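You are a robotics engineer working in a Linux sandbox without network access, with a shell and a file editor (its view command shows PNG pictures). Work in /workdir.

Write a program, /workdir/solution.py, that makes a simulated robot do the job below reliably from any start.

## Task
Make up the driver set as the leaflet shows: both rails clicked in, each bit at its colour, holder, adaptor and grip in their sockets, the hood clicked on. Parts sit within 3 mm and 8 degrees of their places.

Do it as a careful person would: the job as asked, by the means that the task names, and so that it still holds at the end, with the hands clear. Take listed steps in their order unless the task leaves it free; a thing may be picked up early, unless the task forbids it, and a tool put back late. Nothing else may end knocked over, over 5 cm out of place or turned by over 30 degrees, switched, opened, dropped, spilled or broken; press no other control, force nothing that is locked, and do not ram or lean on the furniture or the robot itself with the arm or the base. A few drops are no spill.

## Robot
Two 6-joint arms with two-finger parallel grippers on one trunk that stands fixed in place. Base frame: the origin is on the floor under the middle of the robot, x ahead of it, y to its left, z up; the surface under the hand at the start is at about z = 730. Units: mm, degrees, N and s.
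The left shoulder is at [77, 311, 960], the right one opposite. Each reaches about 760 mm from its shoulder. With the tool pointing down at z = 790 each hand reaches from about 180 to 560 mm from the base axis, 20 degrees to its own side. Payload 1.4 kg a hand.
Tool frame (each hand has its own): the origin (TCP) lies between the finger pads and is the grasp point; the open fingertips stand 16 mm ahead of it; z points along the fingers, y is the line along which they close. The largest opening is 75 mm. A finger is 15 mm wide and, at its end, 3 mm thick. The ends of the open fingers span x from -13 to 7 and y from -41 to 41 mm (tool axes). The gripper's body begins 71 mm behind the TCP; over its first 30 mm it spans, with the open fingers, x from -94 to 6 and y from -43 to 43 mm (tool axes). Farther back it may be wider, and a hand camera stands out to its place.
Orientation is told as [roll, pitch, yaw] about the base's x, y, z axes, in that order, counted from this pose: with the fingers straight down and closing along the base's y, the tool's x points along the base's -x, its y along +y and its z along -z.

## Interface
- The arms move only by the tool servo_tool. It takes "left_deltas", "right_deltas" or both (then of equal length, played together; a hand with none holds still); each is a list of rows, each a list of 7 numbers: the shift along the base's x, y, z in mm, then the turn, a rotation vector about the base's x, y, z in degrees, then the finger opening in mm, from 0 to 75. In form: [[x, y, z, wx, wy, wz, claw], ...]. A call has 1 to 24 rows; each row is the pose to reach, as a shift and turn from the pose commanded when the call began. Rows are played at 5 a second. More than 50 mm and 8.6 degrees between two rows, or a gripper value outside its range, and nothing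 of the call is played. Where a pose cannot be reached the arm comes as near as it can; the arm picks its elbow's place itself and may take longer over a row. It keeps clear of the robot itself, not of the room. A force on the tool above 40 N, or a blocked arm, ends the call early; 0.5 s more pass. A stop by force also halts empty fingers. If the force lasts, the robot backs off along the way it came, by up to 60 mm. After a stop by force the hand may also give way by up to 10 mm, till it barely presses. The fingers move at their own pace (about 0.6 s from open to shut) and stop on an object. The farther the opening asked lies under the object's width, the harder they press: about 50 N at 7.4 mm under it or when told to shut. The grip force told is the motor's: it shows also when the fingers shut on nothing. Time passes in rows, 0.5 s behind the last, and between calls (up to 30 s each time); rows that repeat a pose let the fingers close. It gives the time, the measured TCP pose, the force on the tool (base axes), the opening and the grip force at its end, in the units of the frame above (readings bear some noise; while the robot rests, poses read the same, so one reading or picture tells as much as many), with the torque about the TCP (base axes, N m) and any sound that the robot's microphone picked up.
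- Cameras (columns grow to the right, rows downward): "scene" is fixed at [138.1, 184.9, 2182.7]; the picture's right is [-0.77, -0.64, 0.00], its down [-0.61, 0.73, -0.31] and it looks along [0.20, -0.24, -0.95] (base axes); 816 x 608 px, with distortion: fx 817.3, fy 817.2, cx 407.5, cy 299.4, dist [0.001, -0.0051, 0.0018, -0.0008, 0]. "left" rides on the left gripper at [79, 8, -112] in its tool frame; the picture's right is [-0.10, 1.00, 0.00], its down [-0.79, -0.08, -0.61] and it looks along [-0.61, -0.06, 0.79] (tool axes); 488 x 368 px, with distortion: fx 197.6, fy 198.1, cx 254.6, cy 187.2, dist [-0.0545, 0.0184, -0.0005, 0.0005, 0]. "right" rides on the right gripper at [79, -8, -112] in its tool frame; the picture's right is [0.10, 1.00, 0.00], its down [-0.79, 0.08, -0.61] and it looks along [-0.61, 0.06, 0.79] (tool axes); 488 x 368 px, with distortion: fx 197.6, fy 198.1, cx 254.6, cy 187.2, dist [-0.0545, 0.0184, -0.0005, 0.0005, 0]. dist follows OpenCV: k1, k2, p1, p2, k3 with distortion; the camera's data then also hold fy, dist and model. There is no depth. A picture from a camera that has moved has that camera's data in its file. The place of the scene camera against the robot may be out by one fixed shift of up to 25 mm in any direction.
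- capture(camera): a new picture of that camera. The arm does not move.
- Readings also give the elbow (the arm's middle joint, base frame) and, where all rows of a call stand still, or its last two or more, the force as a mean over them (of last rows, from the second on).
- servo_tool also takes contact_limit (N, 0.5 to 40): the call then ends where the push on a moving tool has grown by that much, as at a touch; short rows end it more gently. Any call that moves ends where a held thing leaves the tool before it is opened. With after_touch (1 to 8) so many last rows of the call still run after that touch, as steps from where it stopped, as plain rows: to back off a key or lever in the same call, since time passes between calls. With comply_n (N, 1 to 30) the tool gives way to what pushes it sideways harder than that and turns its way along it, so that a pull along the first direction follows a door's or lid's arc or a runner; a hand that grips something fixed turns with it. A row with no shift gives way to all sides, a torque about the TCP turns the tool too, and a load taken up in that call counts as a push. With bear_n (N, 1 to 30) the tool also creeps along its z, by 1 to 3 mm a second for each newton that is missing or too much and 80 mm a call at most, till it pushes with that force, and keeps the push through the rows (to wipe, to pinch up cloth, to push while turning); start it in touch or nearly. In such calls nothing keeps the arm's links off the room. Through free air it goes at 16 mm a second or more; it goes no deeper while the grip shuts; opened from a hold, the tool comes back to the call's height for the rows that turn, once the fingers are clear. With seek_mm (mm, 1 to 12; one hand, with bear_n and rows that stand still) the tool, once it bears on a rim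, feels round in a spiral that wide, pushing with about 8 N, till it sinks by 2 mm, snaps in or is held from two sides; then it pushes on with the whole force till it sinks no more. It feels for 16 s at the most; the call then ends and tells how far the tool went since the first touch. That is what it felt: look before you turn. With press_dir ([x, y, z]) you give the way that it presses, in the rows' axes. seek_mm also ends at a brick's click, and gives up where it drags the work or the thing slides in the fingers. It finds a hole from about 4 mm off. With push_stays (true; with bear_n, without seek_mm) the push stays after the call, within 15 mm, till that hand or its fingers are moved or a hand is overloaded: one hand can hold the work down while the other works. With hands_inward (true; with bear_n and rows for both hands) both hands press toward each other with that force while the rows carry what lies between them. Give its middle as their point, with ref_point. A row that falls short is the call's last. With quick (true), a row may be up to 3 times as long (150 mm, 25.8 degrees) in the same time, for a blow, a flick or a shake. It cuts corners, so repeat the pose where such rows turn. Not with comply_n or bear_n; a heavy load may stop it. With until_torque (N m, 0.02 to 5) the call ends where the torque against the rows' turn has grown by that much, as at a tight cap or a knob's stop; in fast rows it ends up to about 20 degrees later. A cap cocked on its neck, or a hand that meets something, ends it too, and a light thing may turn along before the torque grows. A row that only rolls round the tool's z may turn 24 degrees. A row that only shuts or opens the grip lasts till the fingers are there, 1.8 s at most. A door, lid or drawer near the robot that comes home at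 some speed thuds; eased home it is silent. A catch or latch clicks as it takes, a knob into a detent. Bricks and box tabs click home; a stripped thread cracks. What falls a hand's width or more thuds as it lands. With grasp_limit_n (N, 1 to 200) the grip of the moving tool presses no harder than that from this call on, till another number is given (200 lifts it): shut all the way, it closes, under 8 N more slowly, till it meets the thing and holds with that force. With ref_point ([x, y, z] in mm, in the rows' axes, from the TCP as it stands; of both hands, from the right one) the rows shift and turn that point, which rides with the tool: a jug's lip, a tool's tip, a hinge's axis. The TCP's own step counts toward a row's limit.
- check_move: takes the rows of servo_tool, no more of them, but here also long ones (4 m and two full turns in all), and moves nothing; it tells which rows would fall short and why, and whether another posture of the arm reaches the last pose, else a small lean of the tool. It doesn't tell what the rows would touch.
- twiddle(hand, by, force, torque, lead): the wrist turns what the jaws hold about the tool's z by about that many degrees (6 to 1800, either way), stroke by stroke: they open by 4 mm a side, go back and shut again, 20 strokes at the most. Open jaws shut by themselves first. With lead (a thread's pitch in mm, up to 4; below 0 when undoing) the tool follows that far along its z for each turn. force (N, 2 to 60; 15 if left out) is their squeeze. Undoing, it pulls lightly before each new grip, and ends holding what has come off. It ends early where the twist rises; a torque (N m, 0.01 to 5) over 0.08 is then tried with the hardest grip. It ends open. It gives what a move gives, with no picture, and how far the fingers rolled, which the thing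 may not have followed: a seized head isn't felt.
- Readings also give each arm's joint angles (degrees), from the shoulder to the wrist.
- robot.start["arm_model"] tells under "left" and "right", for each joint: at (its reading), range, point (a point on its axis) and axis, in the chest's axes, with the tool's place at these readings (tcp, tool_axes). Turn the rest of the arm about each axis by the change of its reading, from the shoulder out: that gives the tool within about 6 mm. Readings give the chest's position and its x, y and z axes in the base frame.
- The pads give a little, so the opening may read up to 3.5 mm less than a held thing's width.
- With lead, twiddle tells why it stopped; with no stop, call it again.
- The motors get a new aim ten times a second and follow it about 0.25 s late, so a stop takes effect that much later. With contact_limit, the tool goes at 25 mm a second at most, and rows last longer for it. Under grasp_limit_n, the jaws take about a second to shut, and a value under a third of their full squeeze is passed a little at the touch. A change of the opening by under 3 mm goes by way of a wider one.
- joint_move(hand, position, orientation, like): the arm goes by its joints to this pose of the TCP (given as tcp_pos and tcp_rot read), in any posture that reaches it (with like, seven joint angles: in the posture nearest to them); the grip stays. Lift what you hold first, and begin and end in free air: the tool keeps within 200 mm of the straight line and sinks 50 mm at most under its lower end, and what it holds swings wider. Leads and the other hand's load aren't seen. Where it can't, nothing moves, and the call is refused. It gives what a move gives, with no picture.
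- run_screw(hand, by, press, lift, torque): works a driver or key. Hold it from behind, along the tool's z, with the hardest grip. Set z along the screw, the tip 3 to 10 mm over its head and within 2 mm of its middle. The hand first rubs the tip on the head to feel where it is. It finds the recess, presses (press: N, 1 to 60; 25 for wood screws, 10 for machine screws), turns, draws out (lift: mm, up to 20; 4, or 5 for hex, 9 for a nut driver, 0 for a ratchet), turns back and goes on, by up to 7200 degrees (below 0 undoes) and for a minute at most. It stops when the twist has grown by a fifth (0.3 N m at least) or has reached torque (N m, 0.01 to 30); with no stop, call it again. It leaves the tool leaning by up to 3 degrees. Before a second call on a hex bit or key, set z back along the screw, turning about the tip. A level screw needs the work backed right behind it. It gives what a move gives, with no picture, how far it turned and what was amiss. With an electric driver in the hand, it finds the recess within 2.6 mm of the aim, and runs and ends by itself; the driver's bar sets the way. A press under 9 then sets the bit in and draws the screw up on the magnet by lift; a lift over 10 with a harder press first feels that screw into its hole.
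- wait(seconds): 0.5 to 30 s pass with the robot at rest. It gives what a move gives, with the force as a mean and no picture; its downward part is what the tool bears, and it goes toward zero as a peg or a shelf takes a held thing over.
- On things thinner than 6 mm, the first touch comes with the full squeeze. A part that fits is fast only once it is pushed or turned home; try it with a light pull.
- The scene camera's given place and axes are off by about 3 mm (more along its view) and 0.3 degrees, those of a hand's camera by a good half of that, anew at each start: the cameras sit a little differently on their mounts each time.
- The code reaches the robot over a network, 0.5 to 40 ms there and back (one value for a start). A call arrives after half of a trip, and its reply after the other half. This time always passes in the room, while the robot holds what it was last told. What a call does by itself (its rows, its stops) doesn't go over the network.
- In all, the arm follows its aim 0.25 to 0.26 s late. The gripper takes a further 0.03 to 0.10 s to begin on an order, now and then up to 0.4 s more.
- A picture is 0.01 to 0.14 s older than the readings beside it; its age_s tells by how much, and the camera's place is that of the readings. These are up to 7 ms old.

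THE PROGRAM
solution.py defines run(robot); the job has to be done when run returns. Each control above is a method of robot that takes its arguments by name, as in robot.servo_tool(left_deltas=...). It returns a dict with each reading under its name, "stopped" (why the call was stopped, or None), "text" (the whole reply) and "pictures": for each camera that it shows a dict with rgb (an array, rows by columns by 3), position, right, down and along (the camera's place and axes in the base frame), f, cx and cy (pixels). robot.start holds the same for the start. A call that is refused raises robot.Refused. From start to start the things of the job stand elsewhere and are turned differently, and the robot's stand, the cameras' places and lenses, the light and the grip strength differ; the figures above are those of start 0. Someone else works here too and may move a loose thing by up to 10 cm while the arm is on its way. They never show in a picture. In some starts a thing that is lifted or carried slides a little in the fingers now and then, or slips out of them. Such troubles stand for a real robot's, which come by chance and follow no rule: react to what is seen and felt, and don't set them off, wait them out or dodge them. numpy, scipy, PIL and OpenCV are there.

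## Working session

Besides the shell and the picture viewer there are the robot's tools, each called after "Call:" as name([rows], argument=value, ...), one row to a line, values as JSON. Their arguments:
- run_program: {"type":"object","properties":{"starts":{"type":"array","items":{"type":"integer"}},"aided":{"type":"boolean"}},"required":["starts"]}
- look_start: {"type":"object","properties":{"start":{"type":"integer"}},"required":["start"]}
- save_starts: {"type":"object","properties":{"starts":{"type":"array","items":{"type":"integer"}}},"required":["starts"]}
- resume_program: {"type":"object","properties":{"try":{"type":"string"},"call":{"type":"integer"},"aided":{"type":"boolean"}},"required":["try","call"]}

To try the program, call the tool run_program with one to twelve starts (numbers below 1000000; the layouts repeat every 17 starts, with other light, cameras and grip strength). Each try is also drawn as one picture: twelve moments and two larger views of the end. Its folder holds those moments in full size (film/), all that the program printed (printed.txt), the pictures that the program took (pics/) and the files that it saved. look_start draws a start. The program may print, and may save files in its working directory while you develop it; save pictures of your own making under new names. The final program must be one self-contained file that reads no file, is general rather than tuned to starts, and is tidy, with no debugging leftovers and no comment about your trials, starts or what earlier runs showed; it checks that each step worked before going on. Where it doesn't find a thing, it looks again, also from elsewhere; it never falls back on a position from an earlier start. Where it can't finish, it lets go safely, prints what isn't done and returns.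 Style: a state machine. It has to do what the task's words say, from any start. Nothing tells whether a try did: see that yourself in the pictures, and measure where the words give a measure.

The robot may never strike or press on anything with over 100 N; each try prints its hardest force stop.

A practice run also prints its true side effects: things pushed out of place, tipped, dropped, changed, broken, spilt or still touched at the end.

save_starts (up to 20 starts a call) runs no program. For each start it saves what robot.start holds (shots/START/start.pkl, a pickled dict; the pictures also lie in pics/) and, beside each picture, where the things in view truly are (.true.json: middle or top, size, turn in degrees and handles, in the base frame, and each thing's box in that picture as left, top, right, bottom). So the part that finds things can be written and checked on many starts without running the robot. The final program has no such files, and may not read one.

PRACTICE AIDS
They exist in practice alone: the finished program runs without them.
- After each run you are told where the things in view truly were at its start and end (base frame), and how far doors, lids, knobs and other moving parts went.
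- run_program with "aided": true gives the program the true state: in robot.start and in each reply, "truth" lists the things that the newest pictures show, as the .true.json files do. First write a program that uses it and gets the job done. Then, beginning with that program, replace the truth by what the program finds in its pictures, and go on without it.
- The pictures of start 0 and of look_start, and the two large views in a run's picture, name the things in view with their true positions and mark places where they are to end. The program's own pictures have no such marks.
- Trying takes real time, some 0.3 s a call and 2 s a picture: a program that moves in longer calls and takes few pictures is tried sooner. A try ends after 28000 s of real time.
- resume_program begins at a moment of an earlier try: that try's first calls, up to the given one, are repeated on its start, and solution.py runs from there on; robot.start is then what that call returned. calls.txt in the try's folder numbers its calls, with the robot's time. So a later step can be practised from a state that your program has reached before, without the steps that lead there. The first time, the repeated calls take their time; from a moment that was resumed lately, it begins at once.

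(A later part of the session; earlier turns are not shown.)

```bash
cd /workdir; cat src/34_kinds.py src/36_finder.py
```

```text
# ---------------------------------------------------------------------------------------------
# The parts: how each kind can lie, be held and go into its place.
# ---------------------------------------------------------------------------------------------

def jaws_at(point, axes, drop):
    """The tool's pose when its pads hold a point and their lowest corner is that far below it."""
    x, _, z = -upward(pose(axes=axes)) @ axes
    pad = 4.4 * x
    return pose(point - axes @ (pad, 0, (TIP * z + TIP_HALF * abs(x) - drop - pad * x) / z), axes)


class Grasps:
    """Ways to hold a part: the tool's pose on it, the jaws' width, a cost, whether the part may be seated
    so, and whether this is one of the plain ways that are reckoned with for taking it anew."""

    def __init__(self, rows):
        self.rows = list(rows)
        self.tools, self.widths, self.costs, self.final, self.plain = (np.array(column) for column in zip(*self.rows))

    def only(self, chosen):
        return Grasps(itertools.compress(self.rows, chosen))


class Part(Body):
    """A loose thing. In the case its foot goes to seat, passing the rim of its place at the height entry."""

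    def __init__(self, name, shape, seat, entry):
        super().__init__(shape, None)
        self.name, self.seat, self.entry = name, pose(seat, turn(-90 * EZ)), entry
        self.middle, self.span = np.array([0, 0, shape.cloud[:, 2].max() / 2]), np.ptp(shape.cloud[:, 0])
        self.found = self.seated = self.askew = self.keyed = self.racked = False
        self.anchor = self.rail = self.lead_in = self.lost_at = None
        self.misses, self.rivals, self.tries, self.searches = [], [], 0, 0
        self.free_shape = self.held_shape = shape

    @property
    def centre(self):
        return carry(self.frame, self.middle)

    def set_held(self, held):
        self.on_hand, self.shape = held, self.held_shape if held else self.free_shape

    def held_by(self, tool, final):
        """The grasp that the jaws end in when they shut at this pose on the part."""
        frame = self.squared(inverse(tool))
        return inverse(frame), self.breadth(frame), 0.0, final, False


class Peg(Part):
    """A round part that is held at its waist. lead_in: how far a six-sided foot goes in at any turn."""

    def __init__(self, name, shape, seat, entry, width, waist, lead_in=None):
        super().__init__(name, shape, seat, entry)
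        self.width, self.waist, self.lead_in = width, waist, lead_in
        self.weights = np.array([1, 1, 0.25, 0.25, 0.25, 0.12 if lead_in else 0.02])
        self.lying = pose((-waist, 0, width / 2), turn(90 * EY))
        self.rests = [(np.eye(4), [0]), (self.lying, range(0, 360, 10))]

    def resting_play(self, frame, shift, spin):
        return np.array([shift, shift, 0.1, 0.3, 0.3, 0.01 if frame[2, 2] > 0.9 else spin])

    def doubles(self, frame):
        """This resting pose and those that look much like it."""
        flipped = frame @ pose((0, 0, 2 * self.waist), turn(180 * EX))
        return [frame] if frame[2, 2] > 0.9 else [frame, flipped]

    def breadth(self, frame):
        return self.width

    def seats(self):
        """Turns about its axis at which it may go in."""
        return level_poses([(0, 0, 0)], range(0, 360, 60 if self.keyed else 20))

    def stages(self):
        """Poses in which it can rest, each with a pose from which it comes to rest so when it is let go."""
        return [(np.eye(4), np.eye(4)), (self.lying, self.lying)]

    def grasps(self):
        rows, radius = [], self.width / 2
        for heading, lean, drop in lattice(range(0, 360, 15), (-10, 0, 10, 20, 30, 40, 50), (9.5, 5.5)):
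            tool = jaws_at((0, 0, self.waist), tool_axes(heading, lean), drop)
            rows.append((tool, self.width, 0.8 * (drop < 7), lean >= 0, drop > 7))
        for heading, lean, tilt, floor in lattice((0, 180), (-37, -33, -29, -25, -15, 0, 15, 25, 33, 38),
                                                  (0, 15, -15), (0.5, 2.8)):
            drop = (radius - floor - (radius + TIP_THICK) * abs(np.sin(np.radians(tilt)))) / np.cos(np.radians(tilt))
            if drop > 2.4:
                tool = jaws_at((0, 0, radius), turn(EX * tilt) @ tool_axes(heading, lean), drop)
                rows.append((inverse(self.lying) @ tool, self.width, 0.5 + max(5 - drop, 0), False, tilt == 0))
        return Grasps(rows)

    def squared(self, frame):
        """A pose in the hand, made such as the shut jaws leave it."""
        waist, axis = carry(frame, (0, 0, self.waist)), frame[:3, 2]
        axes = turn(np.degrees(np.cross(axis, unit(axis * (1, 0, 1))))) @ frame[:3, :3]
        return pose(waist * (1, 0, 1) - axes[:, 2] * self.waist, axes)


class Block(Part):
    """A long box that is held across its width. floor: how far above its foot the fingers have to end."""

    def __init__(self, name, shape, seat, entry, size, floor, rolls=(0,)):
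        super().__init__(name, shape, seat, entry)
        self.size, self.width, self.floor = size, size[1], floor
        self.weights = np.array([1, 0.8, 0.25, size[0] / 250, 0.3, size[0] / 140])
        self.rolls, self.faces = rolls, [self.rolled(roll) for roll in rolls]
        self.rests = [(face, np.arange(0, 360, 500 / size[0])) for face in self.faces[:2]]

    def rolled(self, angle):
        """Its pose on a floor when it is rolled about its length."""
        cos, sin = np.abs(turn(EX * angle)[1:, 1])
        axes = turn(EX * angle)
        return pose(EZ * (self.size[1] * sin + self.size[2] * cos) / 2 - axes @ self.middle, axes)

    def resting_play(self, frame, shift, spin):
        return np.array([shift, shift, 0.1, 0.1, 0.1, spin * 50 / self.size[0]])

    def doubles(self, frame):
        """This resting pose and those that look much like it."""
        frames = np.array([frame @ pose(self.middle, turn(EX * roll)) @ pose(-self.middle) for roll in self.rolls])
        lows = carry_each(frames, self.shape.cloud)[..., 2].min(1)
        return shifted(frames, np.outer(lows[0] - lows, EZ))

    def breadth(self, frame):
        """How wide it is between the jaws at this pose in the hand."""
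        return self.size[1 + int(abs(frame[1, 2]) > abs(frame[1, 1]))]

    def seats(self):
        return level_poses([(0, 0, 0)], (0, 180))

    def stages(self):
        tipping = [(self.rolled(roll), self.rolled(roll + lean)) for roll, lean in itertools.product(self.rolls, (34, -34))
                   if len(self.rolls) > 1 and roll * lean >= 0 and roll != 180]
        return [(face, face) for face in self.faces] + tipping

    def grasps(self):
        rows, leans = [], (-12, 0, 10, 20, 28, 35) + (42,) * (self.size[2] < 30)
        for face in self.faces:
            upright = face is self.faces[0]
            wide, high = self.size[1:] if upright else self.size[:0:-1]
            level = {self.floor: 0.0, max(high - 26, 3.0): 0.0} if upright else {3.0: 0.0, high - 6.0: 0.7}
            for tilt in (0, 8, -8, 15, -15, 21, -21, 26, -26, 30, -30, 34, -34, 37, -37, 40, -40):
                cos, sin, side = np.cos(np.radians(tilt)), np.sin(np.radians(tilt)), np.copysign(0.5, tilt)
                ends = level if tilt == 0 else {max(high - (wide * abs(sin) + 11) / cos - 2, 0.4): 1.0}
                for (floor, cost), heading, lean, along in itertools.product(
                        ends.items(), (0, 180), leans, (0, 9, -9, 18, -18, 33, -33)):
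                    near = np.array([along, -side * wide, floor + TIP_THICK * abs(sin)])
                    rise = high - near[2]
                    width, overlap = wide * cos + rise * abs(sin), rise * cos - wide * abs(sin)
                    if overlap > 1.0 and width < 69:
                        tipped = turn(EX * tilt)
                        point = near + tipped @ (0, side * width, 4)
                        tool = jaws_at(point, tipped @ tool_axes(heading, lean), 4)
                        rows.append((inverse(face) @ tool, width, cost + (along / 24) ** 2 + 12 * sin ** 2 + 8 / overlap,
                                     upright and floor >= self.floor and abs(along) < 20,
                                     tilt == 0 and abs(along) in (0, 18 * (upright and floor >= self.floor))))
        return Grasps(rows)

    def squared(self, frame):
        """A pose in the hand, made such as the shut jaws leave it."""
        across = frame[:3, 1 + int(abs(frame[1, 2]) > abs(frame[1, 1]))]
        axes = turn(unit(np.cross(across, EY * across[1])) * angle_between(across, EY * across[1])) @ frame[:3, :3]
        return pose(carry(frame, self.middle) * (1, 0, 1) - axes @ self.middle, axes)


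def set_of_parts():
    """The parts in the leaflet's order."""
    parts = [Block("rail", rail_shape(), (RAIL_X, y, PLATE), 5.1, (88, 16, 14), 7.0, (0, 90, -90, 180)) for y in (47, -47)]
    parts += [Peg(name + " bit", bit_shape(COLOURS[name]), (RAIL_X, y, 8), 12, 12, 31, 3) for name, y in BIT_PLACES.items()]
    parts.append(Peg("holder", holder_shape(), (SOCKET_X, 60, PLATE), 13, 12, 38, 2))
    for number, (bit, colours) in enumerate(zip(parts[2:], COLOURS.values())):
        bit.rail, bit.held_shape = parts[number // 4], held_bit_shape(colours)
    for peg in parts[2:]:
        peg.racked = True
    return parts + [Peg("adaptor", adaptor_shape(), (SOCKET_X, 0, PLATE), 13, 13, 29, 2),
                    Peg("grip", grip_shape(), (SOCKET_X, -60, PLATE), 11.6, 20, 26),
                    Block("hood", hood_shape(), (LIP_X, 0, PLATE), 6.2, (200, 58, 60), 34.0)]


# ---------------------------------------------------------------------------------------------
# Finding parts: first by colours that nothing known explains, then by their edges.
# ---------------------------------------------------------------------------------------------

SIGHT, CLOSE_SIGHT = 300.0, 250.0           # how far off a part is made out on open ground, and among other things
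LEANING_PLAY = np.array([2, 2, 1, 3, 3, 3])
LENIENT = np.float32([0.7, 0.55, 0.55, 0.55])       # a part's colours are less sure than the background's


def tones(colours):
    """Colours as brightness and tint, scaled so that 1 is a plain difference."""
    colours = np.float32(colours) + 10
    total = colours.sum(-1, keepdims=True)
    return np.concatenate([np.log(total) / 0.4, colours / total / 0.035], -1)


def apart(these, those):
    gap = these - those
    return np.sqrt(np.einsum("...c,...c->...", gap, gap))


def colour_gain(view, bodies):
    """How the camera renders each colour, told by the board's wood."""
    grid = lattice(*(range(0, size, 6) for size in view.valid.shape[::-1]))[None]
    wood = view.inside(grid) & (np.abs(view.cast(bodies, grid)[0] - WOOD) < 1).all(-1)
    return np.median(view.read(grid)[wood], axis=0) / WOOD if wood.sum() > 30 else np.ones(3)


def presence(view, bodies, body, gain):
    """How much more the picture's colours are those of a body than those of what lies behind it."""
    pixels = view.project(carry(body.frame, body.shape.cloud))
    grid = lattice(*np.linspace(pixels.min(0), pixels.max(0), 25).T)[None]
    own, _, owner, trust = view.cast(bodies + [body], grid)
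    mine = (owner == len(bodies)) & view.inside(grid) & (trust > 0.12)
    shown, own, behind = (tones(colours[mine]) for colours in (view.read(grid) / gain, own, view.cast(bodies, grid)[0]))
    return np.sum(apart(shown, behind).clip(0, 3) - apart(shown * LENIENT, own * LENIENT).clip(0, 3)) / (len(own) + 1)


class Finder:
    """What one view shows besides the known bodies, of which the board is the first."""

    def __init__(self, view, bodies, ground):
        self.view, self.bodies, self.ground, self.top = view, list(bodies), ground, bodies[0].frame[2, 3]
        self.holes = bodies[0].frame @ level_poses([hole + (0,) for hole in RACK_HOLES + STAND_HOLES], [-90])
        rows, columns = view.valid.shape
        self.grid = np.stack(np.meshgrid(np.arange(0, columns, 2.0), np.arange(0, rows, 2.0)), -1)
        drawn, _, owner, _ = view.cast(bodies, self.grid)
        soft = cv2.GaussianBlur(view.image, (0, 0), 0.7)
        coarse, valid = soft[::2, ::2], view.valid[::2, ::2]
        gain = colour_gain(view, bodies)
        table = valid & (owner < 0) & (apart(tones(coarse / gain), tones(UNKNOWN)) < 2)
        if table.sum() > 300:
            drawn[owner < 0] = np.median(coarse[table], axis=0) / gain
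        self.tones, self.unlikes = tones(soft / gain), {}
        self.odd = apart(self.tones, tones(cv2.medianBlur(np.uint8(soft), 61) / gain))
        expected = tones(np.pad(drawn.repeat(2, 0).repeat(2, 1), ((2, 2), (2, 2), (0, 0)), "edge"))
        for down, right in itertools.product((0, 2, 4), repeat=2):
            self.odd = np.minimum(self.odd, apart(self.tones, expected[down:down + rows, right:right + columns]))
        self.open = view.valid & ~self.widened(np.isin(owner, [k for k, body in enumerate(bodies) if body.on_hand]))
        self.odd[self.widened(np.isin(owner, [k for k, body in enumerate(bodies)
                                              if isinstance(body, Part) and body.shape.bulk == body.shape.pieces]))] = 0
        self.known = Edges(view, bodies, 2.0)
        offset, alike = self.known.match(view, 2.0)
        self.confirmed = (alike > 0.6) & (np.abs(offset) < 1.2)
        explained = np.zeros((rows, columns), np.uint8)
        explained[tuple(np.round(self.known.pixels[self.confirmed]).astype(int).T[::-1])] = 1
        self.rest = copy.copy(view)         # the view without the edges that are explained
        self.rest.blurred = {1.5: view.slopes(1.5) * (1 - cv2.dilate(explained, np.ones((5, 5))))[..., None]}

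    def widened(self, mask):
        """A mask on the coarse grid, as one on the picture with a small rim."""
        rows, columns = self.view.valid.shape
        return cv2.dilate(np.uint8(mask), np.ones((3, 3))).repeat(2, 0).repeat(2, 1)[:rows, :columns] > 0

    def unlike(self, colour):
        if tuple(colour) not in self.unlikes:
            self.unlikes[tuple(colour)] = apart(self.tones * LENIENT, tones(colour) * LENIENT).clip(0.6)
        return self.unlikes[tuple(colour)]

    def speaks_for(self, piece):
        """How much each pixel speaks for this piece. A thin red one shows only as a line of its tint."""
        if np.ptp(piece.corners, axis=0).min() < 2.5:
            line = cv2.morphologyEx(self.tones[..., 1] - self.tones[..., 2], cv2.MORPH_TOPHAT, np.ones((7, 7)))
            return cv2.dilate(3 * line * (self.odd > 0.25) - 1, np.ones((3, 3)))
        return np.minimum(self.odd, 2.5) - np.minimum(self.unlike(piece.colours[0]), self.unlike(piece.colours[-1]))

    def evidence(self, part):
        """Points inside the part, their pieces and weights, and each piece's picture of what speaks for it."""
        pieces = [piece for piece in part.shape.pieces if piece.trust > 0.5 and np.ptp(piece.corners, axis=0).min() > 1]
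        samples = [piece.samples() for piece in pieces]
        which = np.repeat(np.arange(len(pieces)), [len(points) for points in samples])
        weights = np.array([1.0 + (np.ptp(piece.corners, axis=0)[:2].min() > 11) for piece in pieces])[which]
        maps = np.clip([self.speaks_for(piece) for piece in pieces], -1, 1.5) * self.open
        return np.vstack(samples), which, weights / weights.sum(), maps

    def likeness(self, evidence, frames):
        """How well the colours fit the part at each frame, as far as it is in sight."""
        points, which, weights, maps = evidence
        pixels = self.view.pixels(carry_each(inverse(self.view.camera) @ frames, points))
        at = np.clip(pixels + 0.5, 0, np.float32(self.open.shape[::-1]) - 1).astype(np.int32)
        return maps[which, at[..., 1], at[..., 0]] @ weights / (self.open[at[..., 1], at[..., 0]] @ weights).clip(0.6)

    def guesses(self, part, evidence, floors):
        """The part in each of its rests at each pixel that has its colours."""
        points, which, weights, maps = evidence
        main = np.bincount(which, weights).argmax()
        anchor = points[which == main].mean(0)
        strength = cv2.blur(maps[main].clip(0), (5, 5))[::2, ::2]
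        rays = self.view.ground(self.grid, self.top + anchor[2] / 2) - self.view.camera[:3, 3]
        strength[(np.linalg.norm(rays, axis=-1) > SIGHT + 25) | (rays @ self.view.camera[:3, 2] < 0)] = 0
        pixels = self.grid[strength > max(0.15, np.sort(strength, axis=None)[-600])]
        for (rest, headings), (floor, within) in itertools.product(part.rests, floors):
            held = carry(rest, anchor)
            places = self.view.ground(pixels, self.top + floor + held[2]) - EZ * held[2]
            places = places[np.abs(self.ground.under(places) - self.top - floor) < within]
            for some in np.array_split(places, len(places) * len(headings) // 4000 + 1) if len(places) else []:
                yield level_poses(some, headings) @ shifted(rest, -held * (1, 1, 0))

    @staticmethod
    def around(part, frame, count, shift, spin):
        """Poses spread evenly about this one: shifted on the floor and, if that shows, turned."""
        centre = carry(frame, part.middle)
        steps = (2 * qmc.Halton(3, scramble=False).random(count) - 1) * (shift, shift, spin * (np.ptp(part.rests[0][1]) > 0
                                                                                         or frame[2, 2] < 0.9))
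        turns = pose(centre) @ level_poses([(0, 0, 0)], steps[:, 2]) @ pose(-centre)
        return shifted(turns @ frame, steps * (1, 1, 0))

    def leaning(self, part, frame):
        """The poses near this one in which the part would lean on uneven ground and that fit the edges best."""
        trial = Body(part.shape, frame)
        for count, shift, spin in ((110, 13, 14), (50, 4, 5)):
            level = nudged(trial.frame, np.r_[0, 0, 0, np.degrees(np.cross(trial.frame[:3, :3] @ frame[2, :3], EZ))])
            laid = np.array([self.ground.laid(part, some) for some in self.around(part, level, count, shift, spin)])
            laid = laid[laid[:, 2, :3] @ frame[2, :3] < 0.999]
            if not len(laid):
                return []
            trial.frame = laid[len(laid) // 2]
            sweep(self.rest, [trial], trial, np.concatenate([self.around(part, some, 20, shift / 4, spin / 4) for some in laid]), 1.5)
        return part.doubles(trial.frame)

    def settle(self, part, start, evidence, in_hole=False, askew=False):
        """Fits the part from this pose and tells the merit of the fit."""
        trial = Body(part.shape, start, LEANING_PLAY if askew else part.resting_play(start, 0.7 if in_hole else 3, 6))
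        scene = [body.backdrop() for body in self.bodies] + [trial]
        if not in_hole:
            search(self.view, scene, trial, rounds=(2.0, 1.2))
        fit([self.view], scene, (2.5, 1.5))
        cloud, trial.centre = carry(trial.frame, part.shape.cloud), carry(trial.frame, part.middle)
        trial.in_hole, trial.askew, trial.rivals = in_hole, askew, []
        trial.among = not in_hole and self.ground.under(cloud[cloud[:, 2] < cloud[:, 2].min() + 5]).max() > self.top + 4
        trial.colour = self.likeness(evidence, trial.frame[None])[0]
        drop = 0 if in_hole else np.abs(carry(self.ground.laid(part, trial.frame), part.shape.cloud) - cloud)[:, 2].mean()
        oddity = 0.08 * askew + 0.05 * (1 - start[2, 2]) + np.clip((drop - 1.5) / 10, 0, 0.45)
        trial.merit = trial.match + min(len(evidence[0]) / 50, 0.5) * np.clip(trial.colour, in_hole - 1, 1) - oddity
        trial.rank = trial.merit + 0.3 * np.log1p(trial.seen * trial.match)
        trial.credible = self.credible(part, trial)
        return trial

    def credible(self, part, trial):
        """Whether the fit is good, near and in plain sight, and the edges that it would hide are hidden indeed."""
        cloud = carry(trial.frame, part.shape.cloud)
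        pixels = np.clip(self.view.project(cloud) + 0.5, 0, np.array(self.open.shape[::-1]) - 1).astype(int)
        trial.sight = self.open[pixels[:, 1], pixels[:, 0]].mean()
        reach = length(cloud.mean(0) - self.view.camera[:3, 3])
        hidden = np.all([self.view.cast([trial], self.known.pixels + side * self.known.across)[2] == 0
                         for side in (-2, 2)], axis=0) if len(self.confirmed) else []
        trial.through = 0 if trial.in_hole else self.confirmed[hidden].sum() / (np.sum(hidden) + 4 + trial.seen / 10)
        trial.reach = reach  #D
        if trial.among and (trial.through > 0.25 or reach > CLOSE_SIGHT or trial.seen < 20):
            return False
        return (trial.sight > 0.7 and (trial.through < 0.35 or trial.match > 0.8) and reach < SIGHT and trial.seen > 8
                and trial.match > 0.25 + min(trial.seen, 100) / 300 and trial.merit > 0.7)

    def in_holes(self, part):
        """The best fit of a part in the holes of the racks."""
        if not part.lead_in:
            return None
        evidence, near = self.evidence(part), self.view.inside(self.view.project(self.holes[:, :3, 3]))
        scores = np.where(near, self.likeness(evidence, self.holes), -9)
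        enough = 0.2 if len(evidence[0]) > 15 else -2           # few points tell nothing against it
        trials = [self.settle(part, hole, evidence, True) for hole in self.holes[scores > enough]]
        return max((trial for trial in trials if trial.credible), key=lambda trial: trial.merit, default=None)

    def candidates(self, part, evidence, anywhere):
        """Poses at the places that have the part's colours, with a score for colours and edges."""
        batches = list(self.guesses(part, evidence, [(-BOARD_THICK, 2), (0, 4)] + [(9, 6)] * anywhere))
        if not batches:
            return
        frames, scores = np.concatenate(batches), np.concatenate([self.likeness(evidence, some) for some in batches])
        centres, others = carry_each(frames, [part.middle])[:, 0], [body.backdrop() for body in self.bodies[:2]]
        for _ in range(50 if anywhere else 20):
            k = scores.argmax()
            if scores[k] < 0.12:
                break
            trial = Body(part.shape, frames[k])
            edges = sweep(self.rest, others + [trial], trial, self.around(part, frames[k], 300, 7, 12), 1.5)
            yield edges + 0.25 * min(self.likeness(evidence, trial.frame[None])[0], 1), trial.frame
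            alike = (np.abs(frames[:, 2, 2] - frames[k, 2, 2]) < 0.5) | isinstance(part, Block)
            scores[alike & (np.linalg.norm(centres - centres[k], axis=1) < 14)] = -1

    def fits_on_floors(self, part, evidence, anywhere):
        """Fits from the best candidates; near uneven ground also askew."""
        ranked = sorted(self.candidates(part, evidence, anywhere), key=lambda pair: -pair[0])
        for score, frame in ranked[:6 if anywhere else 3]:
            if score < 0.6 * ranked[0][0]:
                break
            trials = [self.settle(part, start, evidence) for start in part.doubles(frame)]
            cloud = carry(frame, part.shape.cloud)
            floor = cloud[:, 2].min()
            around = self.ground.under(cloud[cloud[:, 2] < floor + 5, None] + lattice((-8, 0, 8), (-8, 0, 8), [0]))
            if np.abs(around - floor).max() > 4 and 0.3 < max(trial.match for trial in trials) < 0.85:
                trials += [self.settle(part, start, evidence, askew=True) for start in self.leaning(part, frame)]
            yield from trials

    def on_floors(self, part, anywhere=False):
        """The best fit of a part on the table or the board, or also on what stands there.
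        Its rivals, the poses that fit nearly as well, are tried first in the next view, each with its handicap."""
        if part.racked and not anywhere:
            return None
        evidence = self.evidence(part)
        trials = [self.settle(part, frame, evidence, askew=askew) for frame, askew, _ in part.rivals]
        for trial, (*_, handicap) in zip(trials, part.rivals):
            trial.rank += (0.6 - handicap) / 2
        if not any(trial.credible and trial.match > 0.68 for trial in trials):
            trials += self.fits_on_floors(part, evidence, anywhere)
        trials.sort(key=lambda trial: -trial.rank)
        best = next((trial for trial in trials if trial.credible and (anywhere or not trial.among)), None)
        near = [trial for trial in trials if best and length(trial.centre - best.centre) < 30]
        if not near or near[0] is not best:
            return None
        for trial in near:
            if trial.rank > best.rank - 0.6 and len(best.rivals) < 8 and all(
                    length(step_between(trial.frame, rival[0])) > 8 for rival in best.rivals):
                best.rivals.append((trial.frame, trial.askew, best.rank - trial.rank))
        return best

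    def assign(self, parts, sought=None):
        """The parts that this view shows, each with its fit. The surest has the first claim to a place."""
        parts = list(parts)
        for spot in (self.in_holes, lambda part: self.on_floors(part, part is sought)):
            fits = {part: spot(part) for part in parts}
            while any(fits.values()):
                part = max((part for part in fits if fits[part]), key=lambda part: fits[part].merit)
                best = fits.pop(part)
                parts.remove(part)
                yield part, best
                covered = self.widened(self.view.cast([best], self.grid)[2] == 0)
                self.odd[covered] = 0
                self.bodies.append(best)
                self.holes = self.holes[np.linalg.norm(self.holes[:, :3, 3] - best.frame[:3, 3], axis=1) > 4]
                for other, trial in fits.items():
                    if trial and covered[self.widened(self.view.cast([trial], self.grid)[2] == 0)].any():
                        fits[other] = spot(other)
```

```bash
cd /workdir; cat src/40_chain.py src/50_arm.py
```

```text
# ---------------------------------------------------------------------------------------------
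# Kinematics
# ---------------------------------------------------------------------------------------------

JOINTS = [0, 1, 3, 4, 5, 6]                 # the readings that belong to real joints
LEAST_FOLD = np.radians(19.0)               # an arm that is stretched farther can't be steered


def wrapped(angle):
    return (angle + 180) % 360 - 180


class Chain:
    """Kinematics of one arm: a swivel, three parallel joints and two wrist joints whose axes meet."""

    def __init__(self, start, side):
        model = start["arm_model"][side]
        chest = pose(start["chest position"], Rotation.from_matrix(np.array(start["chest axes"]).T).as_matrix())
        self.zero = np.array(model["at"])[JOINTS]
        self.low, self.high = np.array(model["range"])[JOINTS].T
        self.points = carry(chest, np.array(model["point"])[JOINTS])
        self.axes = unit(np.array(model["axis"])[JOINTS] @ chest[:3, :3].T)
        self.crosses = np.array([np.cross(np.eye(3), axis) for axis in self.axes])
        self.tool = chest @ pose(model["tcp"], Rotation.from_matrix(np.array(model["tool_axes"]).T).as_matrix())
        self.shoulder = self.points[0]

        self.plain = np.r_[self.zero[:4], 90.0, self.zero[5]]
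        tool, axes, points = self.links(self.plain)
        wrist = points[5] + axes[5] * ((points[4] - points[5]) @ axes[5])
        self.wrist = carry(inverse(tool), wrist)
        self.outward = np.cross(axes[1], EZ)
        self.bones = np.diff((np.vstack([self.shoulder, points[1:4], wrist]) @ np.c_[self.outward, EZ]) @ [1, 1j])
        self.gimbal = Rotation.from_matrix(np.c_[axes[4], axes[1], np.cross(axes[4], axes[1])]).as_matrix()
        self.from_gimbal = tool[:3, :3].T @ self.gimbal
        self.senses = np.sign([axes[0, 2], axes[5] @ self.gimbal[:, 2]])

    def links(self, angles):
        """The tool's pose, and each joint's axis and a point on it."""
        bend = np.radians(np.asarray(angles, float) - self.zero)[..., None, None]
        steps = np.zeros(bend.shape[:-2] + (4, 4))
        steps[..., :3, :3] = (np.eye(3) + np.sin(bend) * self.crosses
                              + (1 - np.cos(bend)) * (self.crosses @ self.crosses))
        steps[..., :3, 3] = self.points - np.einsum("...jab,jb->...ja", steps[..., :3, :3], self.points)
        steps[..., 3, 3] = 1
        for k in range(1, 6):
            steps[..., k, :, :] = steps[..., k - 1, :, :] @ steps[..., k, :, :]
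        axes = np.einsum("...jab,jb->...ja", steps[..., :3, :3], self.axes)
        points = np.einsum("...jab,jb->...ja", steps[..., :3, :3], self.points) + steps[..., :3, 3]
        return steps[..., 5, :, :] @ self.tool, axes, points

    def forward(self, angles):
        return self.links(angles)[0]

    def rates(self, angles, point=None):
        """How a point of the tool moves (mm) and turns (degrees) for a degree of each joint."""
        tool, axes, points = self.links(angles)
        point = tool[:3, 3] if point is None else point
        return np.vstack([np.radians(np.cross(axes, point - points)).T, axes.T])

    def solve(self, frames):
        """Joint angles for tool poses, and the room that is left: mm of reach or twice the degrees to a limit."""
        frames = np.asarray(frames, float)
        flat = frames.reshape(-1, 4, 4)
        wrist = flat[:, :3, :3] @ self.wrist + flat[:, :3, 3] - self.shoulder
        swing = np.arctan2(wrist[:, 1], wrist[:, 0]) - np.radians(azimuth(self.outward))
        back = Rotation.from_rotvec(-swing[:, None] * EZ).as_matrix()
        rest = self.gimbal.T @ back @ flat[:, :3, :3] @ self.from_gimbal
        pitch = np.arctan2(rest[:, 0, 2], rest[:, 2, 2])
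        side, roll = -np.arcsin(np.clip(rest[:, 1, 2], -1, 1)), np.arctan2(rest[:, 1, 0], rest[:, 1, 1])
        stub, upper, fore, hand = self.bones
        span = np.hypot(wrist[:, 0], wrist[:, 1]) + 1j * wrist[:, 2] - stub - hand * np.exp(-1j * pitch)
        cosine = (abs(span) ** 2 - abs(upper) ** 2 - abs(fore) ** 2) / abs(2 * upper * fore)
        fold = np.arccos(np.clip(cosine, -1, np.cos(LEAST_FOLD)))
        lift = np.angle(span) - np.angle(abs(upper) + abs(fore) * np.exp(-1j * fold))
        first, second = np.angle(upper) - lift, np.angle(fore) - (lift - fold)
        bends = np.c_[swing * self.senses[0], first, second - first, pitch - second, side, roll * self.senses[1]]
        angles = wrapped(self.plain + np.degrees(bends))
        room = np.minimum(abs(abs(upper) + abs(fore) * np.exp(1j * LEAST_FOLD)) - abs(span),
                          2 * np.minimum(angles - self.low, self.high - angles).min(1))
        return angles.reshape(frames.shape[:-2] + (6,)), room.reshape(frames.shape[:-2])


# ---------------------------------------------------------------------------------------------
# One arm. "tool" is the pose that the motors tell, "true" the pose that the pictures have shown.
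# ---------------------------------------------------------------------------------------------

LAG = np.array([0.27, 1.42, 0.72, 0.68, 0.72, 0.68])        # how far friction holds each joint back
DROOP = np.array([0.0, 0.2, 0.05, 0.0, 0.0, 0.0])           # where in that band gravity leaves it
TRAIL = np.array([0.0, 0.0, 0.0, 0.5, 0.5, 0.5])            # by how many rows the wrist is later than the arm
STICTION = np.array([0.5, 0.6, 0.35, 0.2, 0.1, 0.1])        # what a tap needs beyond the lag to move a joint
TAP_GAIN = np.array([2.0, 1.5, 2.0, 2.5, 3.3, 3.3])         # and beyond that for each degree of the step
JERK = np.array([0.11, 0.15, 0.2, 0.08, 0.05, 0.05])        # how uncertain that step is
SPRING = np.array([70.0, 70.0, 70.0, 10.0, 10.0, 10.0])     # the joints' stiffness, N m per radian
WIDE_OPEN = 75.0
Pace = collections.namedtuple("Pace", "most gather shed")   # a row's length, and how fast that grows and shrinks
CROSSING, RISING, SINKING, CREEPING = Pace(1, 0.4, 0.16), Pace(0.6, 0.045, 0.3), Pace(0.6, 0.2, 0.035), Pace(0.07, 0, 0)


class Setback(Exception):
    """A step did not go as planned."""


class Sag:
    """Learns from pictures how far the hand truly is from its readings, posture by posture."""

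    STEADY = np.array([0.8, 1.0, 1.2, 2.0, 1.8, 1.8]) ** 2
    CHANGING = np.array([0.25, 0.5, 0.6, 0.9, 0.7, 0.5]) ** 2
    SLACK = np.array([0.15, 0.1, 0.1, 0.2, 0.1, 0.1]) ** 2
    SHIFT = np.diag([12.0, 12.0, 4.0, 0.0, 0.0, 0.0]) ** 2
    FRAME = np.diag([3.0, 3.0, 3.0, 0.3, 0.3, 0.3]) ** 2
    SPAN = np.array([45.0, 35.0, 45.0, 45.0, 40.0, 70.0])

    def __init__(self, chain):
        self.chain = chain
        self.travel = 0.0
        self.looks = []
        self.shift = np.zeros(3)            # the part of the error that no posture changes

    def site(self, angles, travel):
        return angles[None], self.chain.rates(angles)[None], np.array([travel])

    def likeness(self, these, those):
        (qa, ja, ta), (qb, jb, tb) = these, those
        near = np.exp(-0.5 * np.sum(((qa[:, None] - qb) / self.SPAN) ** 2, axis=2))[..., None]
        recent = np.exp(-np.abs(ta[:, None] - tb) / 4.0)[..., None]
        joints = self.STEADY + near * self.CHANGING + recent * self.SLACK
        blocks = np.einsum("aij,abj,bkj->aibk", ja, joints, jb)
        blocks += (0.5 + 0.5 * near[:, None]) * self.FRAME[None, :, None, :] + self.SHIFT[None, :, None, :]
        return blocks.reshape(6 * len(qa), 6 * len(qb))

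    def learn(self, angles, error, spread):
        if len(self.looks) >= 45:
            older = self.sites[0][:-3] / self.SPAN
            gaps = np.linalg.norm(older[:, None] - older, axis=2) + 99 * np.tri(len(older))
            del self.looks[gaps.min(1).argmin()]
        self.looks.append((self.site(angles, self.travel), error, spread))
        sites, errors, spreads = zip(*self.looks)
        self.sites = [np.concatenate(column) for column in zip(*sites)]
        self.inverse = np.linalg.inv(self.likeness(self.sites, self.sites) + block_diag(*spreads))
        self.weights = self.inverse @ np.concatenate(errors)
        self.shift = ((self.SHIFT + 0.75 * self.FRAME) @ self.weights.reshape(-1, 6).sum(0))[:3]

    def expect(self, angles, travel=0.0):
        """The likely error at these angles, reached after that much more travel, and its covariance."""
        here = self.site(angles, self.travel + travel)
        own = self.likeness(here, here)
        if not self.looks:
            return np.zeros(6), own
        shared = self.likeness(here, self.sites)
        return shared @ self.weights, own - shared @ self.inverse @ shared.T


class Arm:
    def __init__(self, robot, side):
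        self.robot, self.side = robot, side
        self.chain = Chain(robot.start, side)
        self.sag = Sag(self.chain)
        self.angles, self.heard = self.chain.zero, ""
        self.take(robot.start)
        self.command, self.claw = self.angles, min(self.opening, WIDE_OPEN)
        self.bias, self.stickier = np.zeros(6), np.zeros((3, 6))
        self.mount = inverse(self.tool) @ camera_pose(robot.start["pictures"][side])
        self.calibrated, self.adrift, self.parked, self.load = False, False, False, None

    def take(self, reply):
        rot = Rotation.from_euler("xyz", reply[self.side + "_tcp_rot"], degrees=True).as_matrix()
        self.note(pose(reply[self.side + "_tcp_pos"], rot @ TOOL_DOWN),
                  np.array(reply[self.side + "_joint angles"])[JOINTS])
        self.opening = reply[self.side + "_opening"]
        self.heard += str(reply.get("heard", ""))
        self.force = np.array(reply[self.side + "_contact_force"])  #D

    def note(self, tool, rough):
        """Sharpens the rounded joint angles with the tool's pose."""
        rates = self.chain.rates(rough)
        angles = rough + np.linalg.solve(rates.T @ rates + np.eye(6),
                                         rates.T @ step_between(self.chain.forward(rough), tool))
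        self.sag.travel += np.abs(angles - self.angles).max()
        self.angles, self.tool = angles, self.chain.forward(angles)
        self.true = nudged(self.tool, self.sag.expect(angles)[0])

    def solve(self, frames):
        """Rough joint angles for true poses, and the room that they leave."""
        return self.chain.solve(shifted(frames, -self.sag.shift))

    def angles_for(self, frame):
        """The joint readings at which the hand truly has this pose."""
        angles = self.solve(frame)[0]
        for _ in range(3):
            error = self.sag.expect(angles, np.abs(angles - self.angles).max())[0]
            angles = self.chain.solve(nudged(frame, -error))[0]
        return angles

    def send(self, commands, claws=None):
        """Plays joint commands, with more rows put between any two that lie too far apart."""
        claws = np.broadcast_to(self.claw if claws is None else claws, len(commands)).clip(0, WIDE_OPEN)
        rows = [(self.command, self.claw)]
        for command, claw in zip(np.clip(commands, self.chain.low + 0.3, self.chain.high - 0.3), claws):
            step = step_between(*self.chain.forward(np.array([rows[-1][0], command])))
            count = int(max(length(step[:3]) / 46, length(step[3:]) / 8.0)) + 1
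            rows += [(between, float(claw)) for between in np.linspace(rows[-1][0], command, count + 1)[1:]]
        for first in range(1, len(rows), 24):
            some, aim = rows[first:first + 24], self.chain.forward(self.command)
            deltas = [step_between(aim, self.chain.forward(command)).tolist() + [claw] for command, claw in some]
            reply = self.robot.servo_tool(**{self.side + "_deltas": deltas})
            self.take(reply)
            self.command, self.claw = some[-1]
            if reply["stopped"]:
                self.command, self.bias, self.adrift = self.angles, np.zeros(6), True
                raise Setback(reply["stopped"])

    def rows_along(self, path, pace):
        """Commands for a path of joint angles: paced, and set ahead of each joint by its friction."""
        path = np.array([self.angles] + list(path))
        frames = self.chain.forward(path)
        steps = np.array([step_between(a, b) for a, b in zip(frames, frames[1:])])
        cost = np.hypot(np.linalg.norm(steps[:, :3], axis=1) / 42, np.linalg.norm(steps[:, 3:], axis=1) / 7.5)
        along, marks = np.r_[0, np.cumsum(cost + 1e-6)], [0]
        while marks[-1] < along[-1]:
            count = np.arange(np.count_nonzero(marks) + 1)
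            marks = np.cumsum(np.minimum(pace.most, 0.07 + np.minimum(pace.gather * count, pace.shed * count[::-1])))
        marks = marks * along[-1] / marks[-1]
        wanted = np.array([np.interp(marks, along, column) for column in path.T]).T
        lead, rows = np.clip(self.command - self.bias - self.angles + DROOP, -LAG, LAG), []
        for before, angles, after in zip(np.vstack([path[0], wanted]), wanted, np.vstack([wanted[1:], wanted[-1]])):
            lead = np.clip(lead + 8 * (angles - before), -LAG, LAG)
            rows.append(angles + lead - DROOP + TRAIL * (after - angles))
        return rows

    def line(self, start, goal):
        """Joint angles along the straight line between two postures."""
        first, last = self.chain.forward(np.array([start, goal]))
        step = step_between(first, last)
        shares = np.linspace(0, 1, int(length(step[:3]) / 10 + length(step[3:]) / 3) + 2)
        return list(self.chain.solve([nudged(first, step * share) for share in shares])[0][1:])

    def move(self, frames, pace, claw=None):
        """Takes the hand along straight lines through these true poses."""
        path = [self.angles]
        for frame in frames:
            path += self.line(path[-1], self.angles_for(frame))
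        rows = self.rows_along(path[1:], pace)
        self.bias, self.parked = np.zeros(6), False
        self.send(rows + [rows[-1], 0.3 * rows[-1] + 0.7 * (path[-1] - DROOP)], claw)
        if length(step_between(self.tool, self.chain.forward(path[-1]))[:3]) > 18:
            self.adrift = True
            raise Setback("the hand fell short")

    def tap(self, step):
        """Turns joints by small steps: a short jolt frees each, and for a longer step a pull follows it."""
        way, size, start = np.sign(step).astype(int), np.abs(step), self.angles
        lag = LAG + self.stickier[way, range(6)]
        rest = np.where(way, start + step - DROOP, self.command)
        jolt = np.where(way, start - DROOP + way * (lag + STICTION + TAP_GAIN * np.minimum(size, 0.35)), rest)
        pull = rest + way * lag * (size > 0.45)
        self.send([jolt] + [pull, pull] * int(size.max() > 0.45) + [rest])
        short = np.clip(size - way * (self.angles - start), -0.3, 0.3)
        self.stickier[way, range(6)] = np.clip(lag - LAG + short, -0.6, 0.9)

    def trim(self, point, wish, weights, near):
        """Makes a small step (shift of a point on the tool, turn) by those joints that can make it most exactly.
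        Tells how much of it is left."""
        rates, start = weights @ self.chain.rates(self.angles, point - self.sag.shift), self.angles
        for _ in range(8):
            left, best = weights @ wish - rates @ (self.angles - start), (np.inf, None)
            for chosen in itertools.product((0.0, 1.0), repeat=6):
                some = rates * chosen
                step = np.linalg.solve(some.T @ some + 0.02 * np.eye(6), some.T @ left)
                cost = np.sum((some @ step - left) ** 2) + np.sum((some * JERK) ** 2)
                best = min(best, (cost, step * (np.abs(step) > 0.03)), key=lambda pair: pair[0])
            if left @ left - best[0] < near ** 2:
                break
            self.tap(best[1])
        log("  trimmed", weights @ wish - rates @ (self.angles - start))  #D
        return length(weights @ wish - rates @ (self.angles - start))

    def swing(self, point):
        """How a point of the tool moves for a degree of the shoulder alone."""
        return self.chain.rates(self.angles, point - self.sag.shift)[:3, 1]

    def dip(self, point, depth):
        """Lowers a point by the shoulder alone, so that it keeps to its arc however the joints stick."""
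        rows = self.rows_along([self.angles - np.eye(6)[1] * depth / self.swing(point)[2]], CREEPING)
        self.send(rows + rows[-1:] * 2)

    def press(self, point, step, force, claw=None):
        """Moves a point of the tool by a step (shift, turn about it) while it pushes down with this force."""
        goal = nudged(pose(point), np.asarray(step, float)) @ pose(-point) @ self.true
        target = self.angles + self.solve(goal)[0] - self.solve(self.true)[0]
        rates = np.degrees(self.chain.rates(self.angles, point - self.sag.shift)[2]) / 1000
        bias = np.degrees(-force * rates / SPRING)
        rows = self.rows_along(self.line(self.angles, target), CREEPING)
        rows += [rows[-1]] * 2
        shares = np.minimum(np.arange(1, len(rows) + 1) / (len(rows) - 1), 1)[:, None]
        rows, self.bias = rows + self.bias + shares * (bias - self.bias), bias
        self.send(rows, None if claw is None else np.interp(range(len(rows)), (0, len(rows) - 2), (self.claw, claw)))

    def relax(self):
        self.bias = np.zeros(6)
        self.send([self.angles])

    def set_claw(self, claw):
        self.send([self.command], claw)

    def reset_aim(self, frame):
        """Goes to a pose in free air by a call that makes the commanded pose known again."""
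        command = np.clip(self.angles_for(frame), self.chain.low + 2, self.chain.high - 2) - DROOP
        aim = self.chain.forward(command)
        rot = Rotation.from_matrix(aim[:3, :3] @ TOOL_DOWN).as_euler("xyz", degrees=True)
        self.take(self.robot.joint_move(hand=self.side, position=aim[:3, 3].tolist(), orientation=rot.tolist(),
                                        like=np.insert(command, 2, 0).tolist()))
        self.command, self.bias, self.adrift = command, np.zeros(6), False

    def picture(self):
        """A view from the hand's camera, at the pose that is expected and with the play that this has."""
        reply = self.robot.capture(camera=self.side)
        picture = reply["pictures"][self.side]
        self.heard += str(reply.get("heard", ""))
        view = View(picture, self.true, self.mount)
        view.play = np.linalg.inv(2 * self.sag.expect(self.angles)[1] + np.diag([0.5, 0.5, 0.5, 0.2, 0.2, 0.2]) ** 2)
        return view

    def learn(self, view):
        """Takes in what the picture itself, without the expectation, tells of the hand's pose."""
        weight = np.linalg.inv(view.spread)
        spread = np.linalg.inv(weight - view.play + stiffness([30, 30, 30, 10, 10, 10]))
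        error = step_between(self.tool, self.true) + spread @ weight @ step_between(self.true, view.frame)
        self.sag.learn(self.angles, error, spread + np.diag([0.05, 0.05, 0.05, 0.02, 0.02, 0.02]) ** 2)
        self.true = view.frame
```

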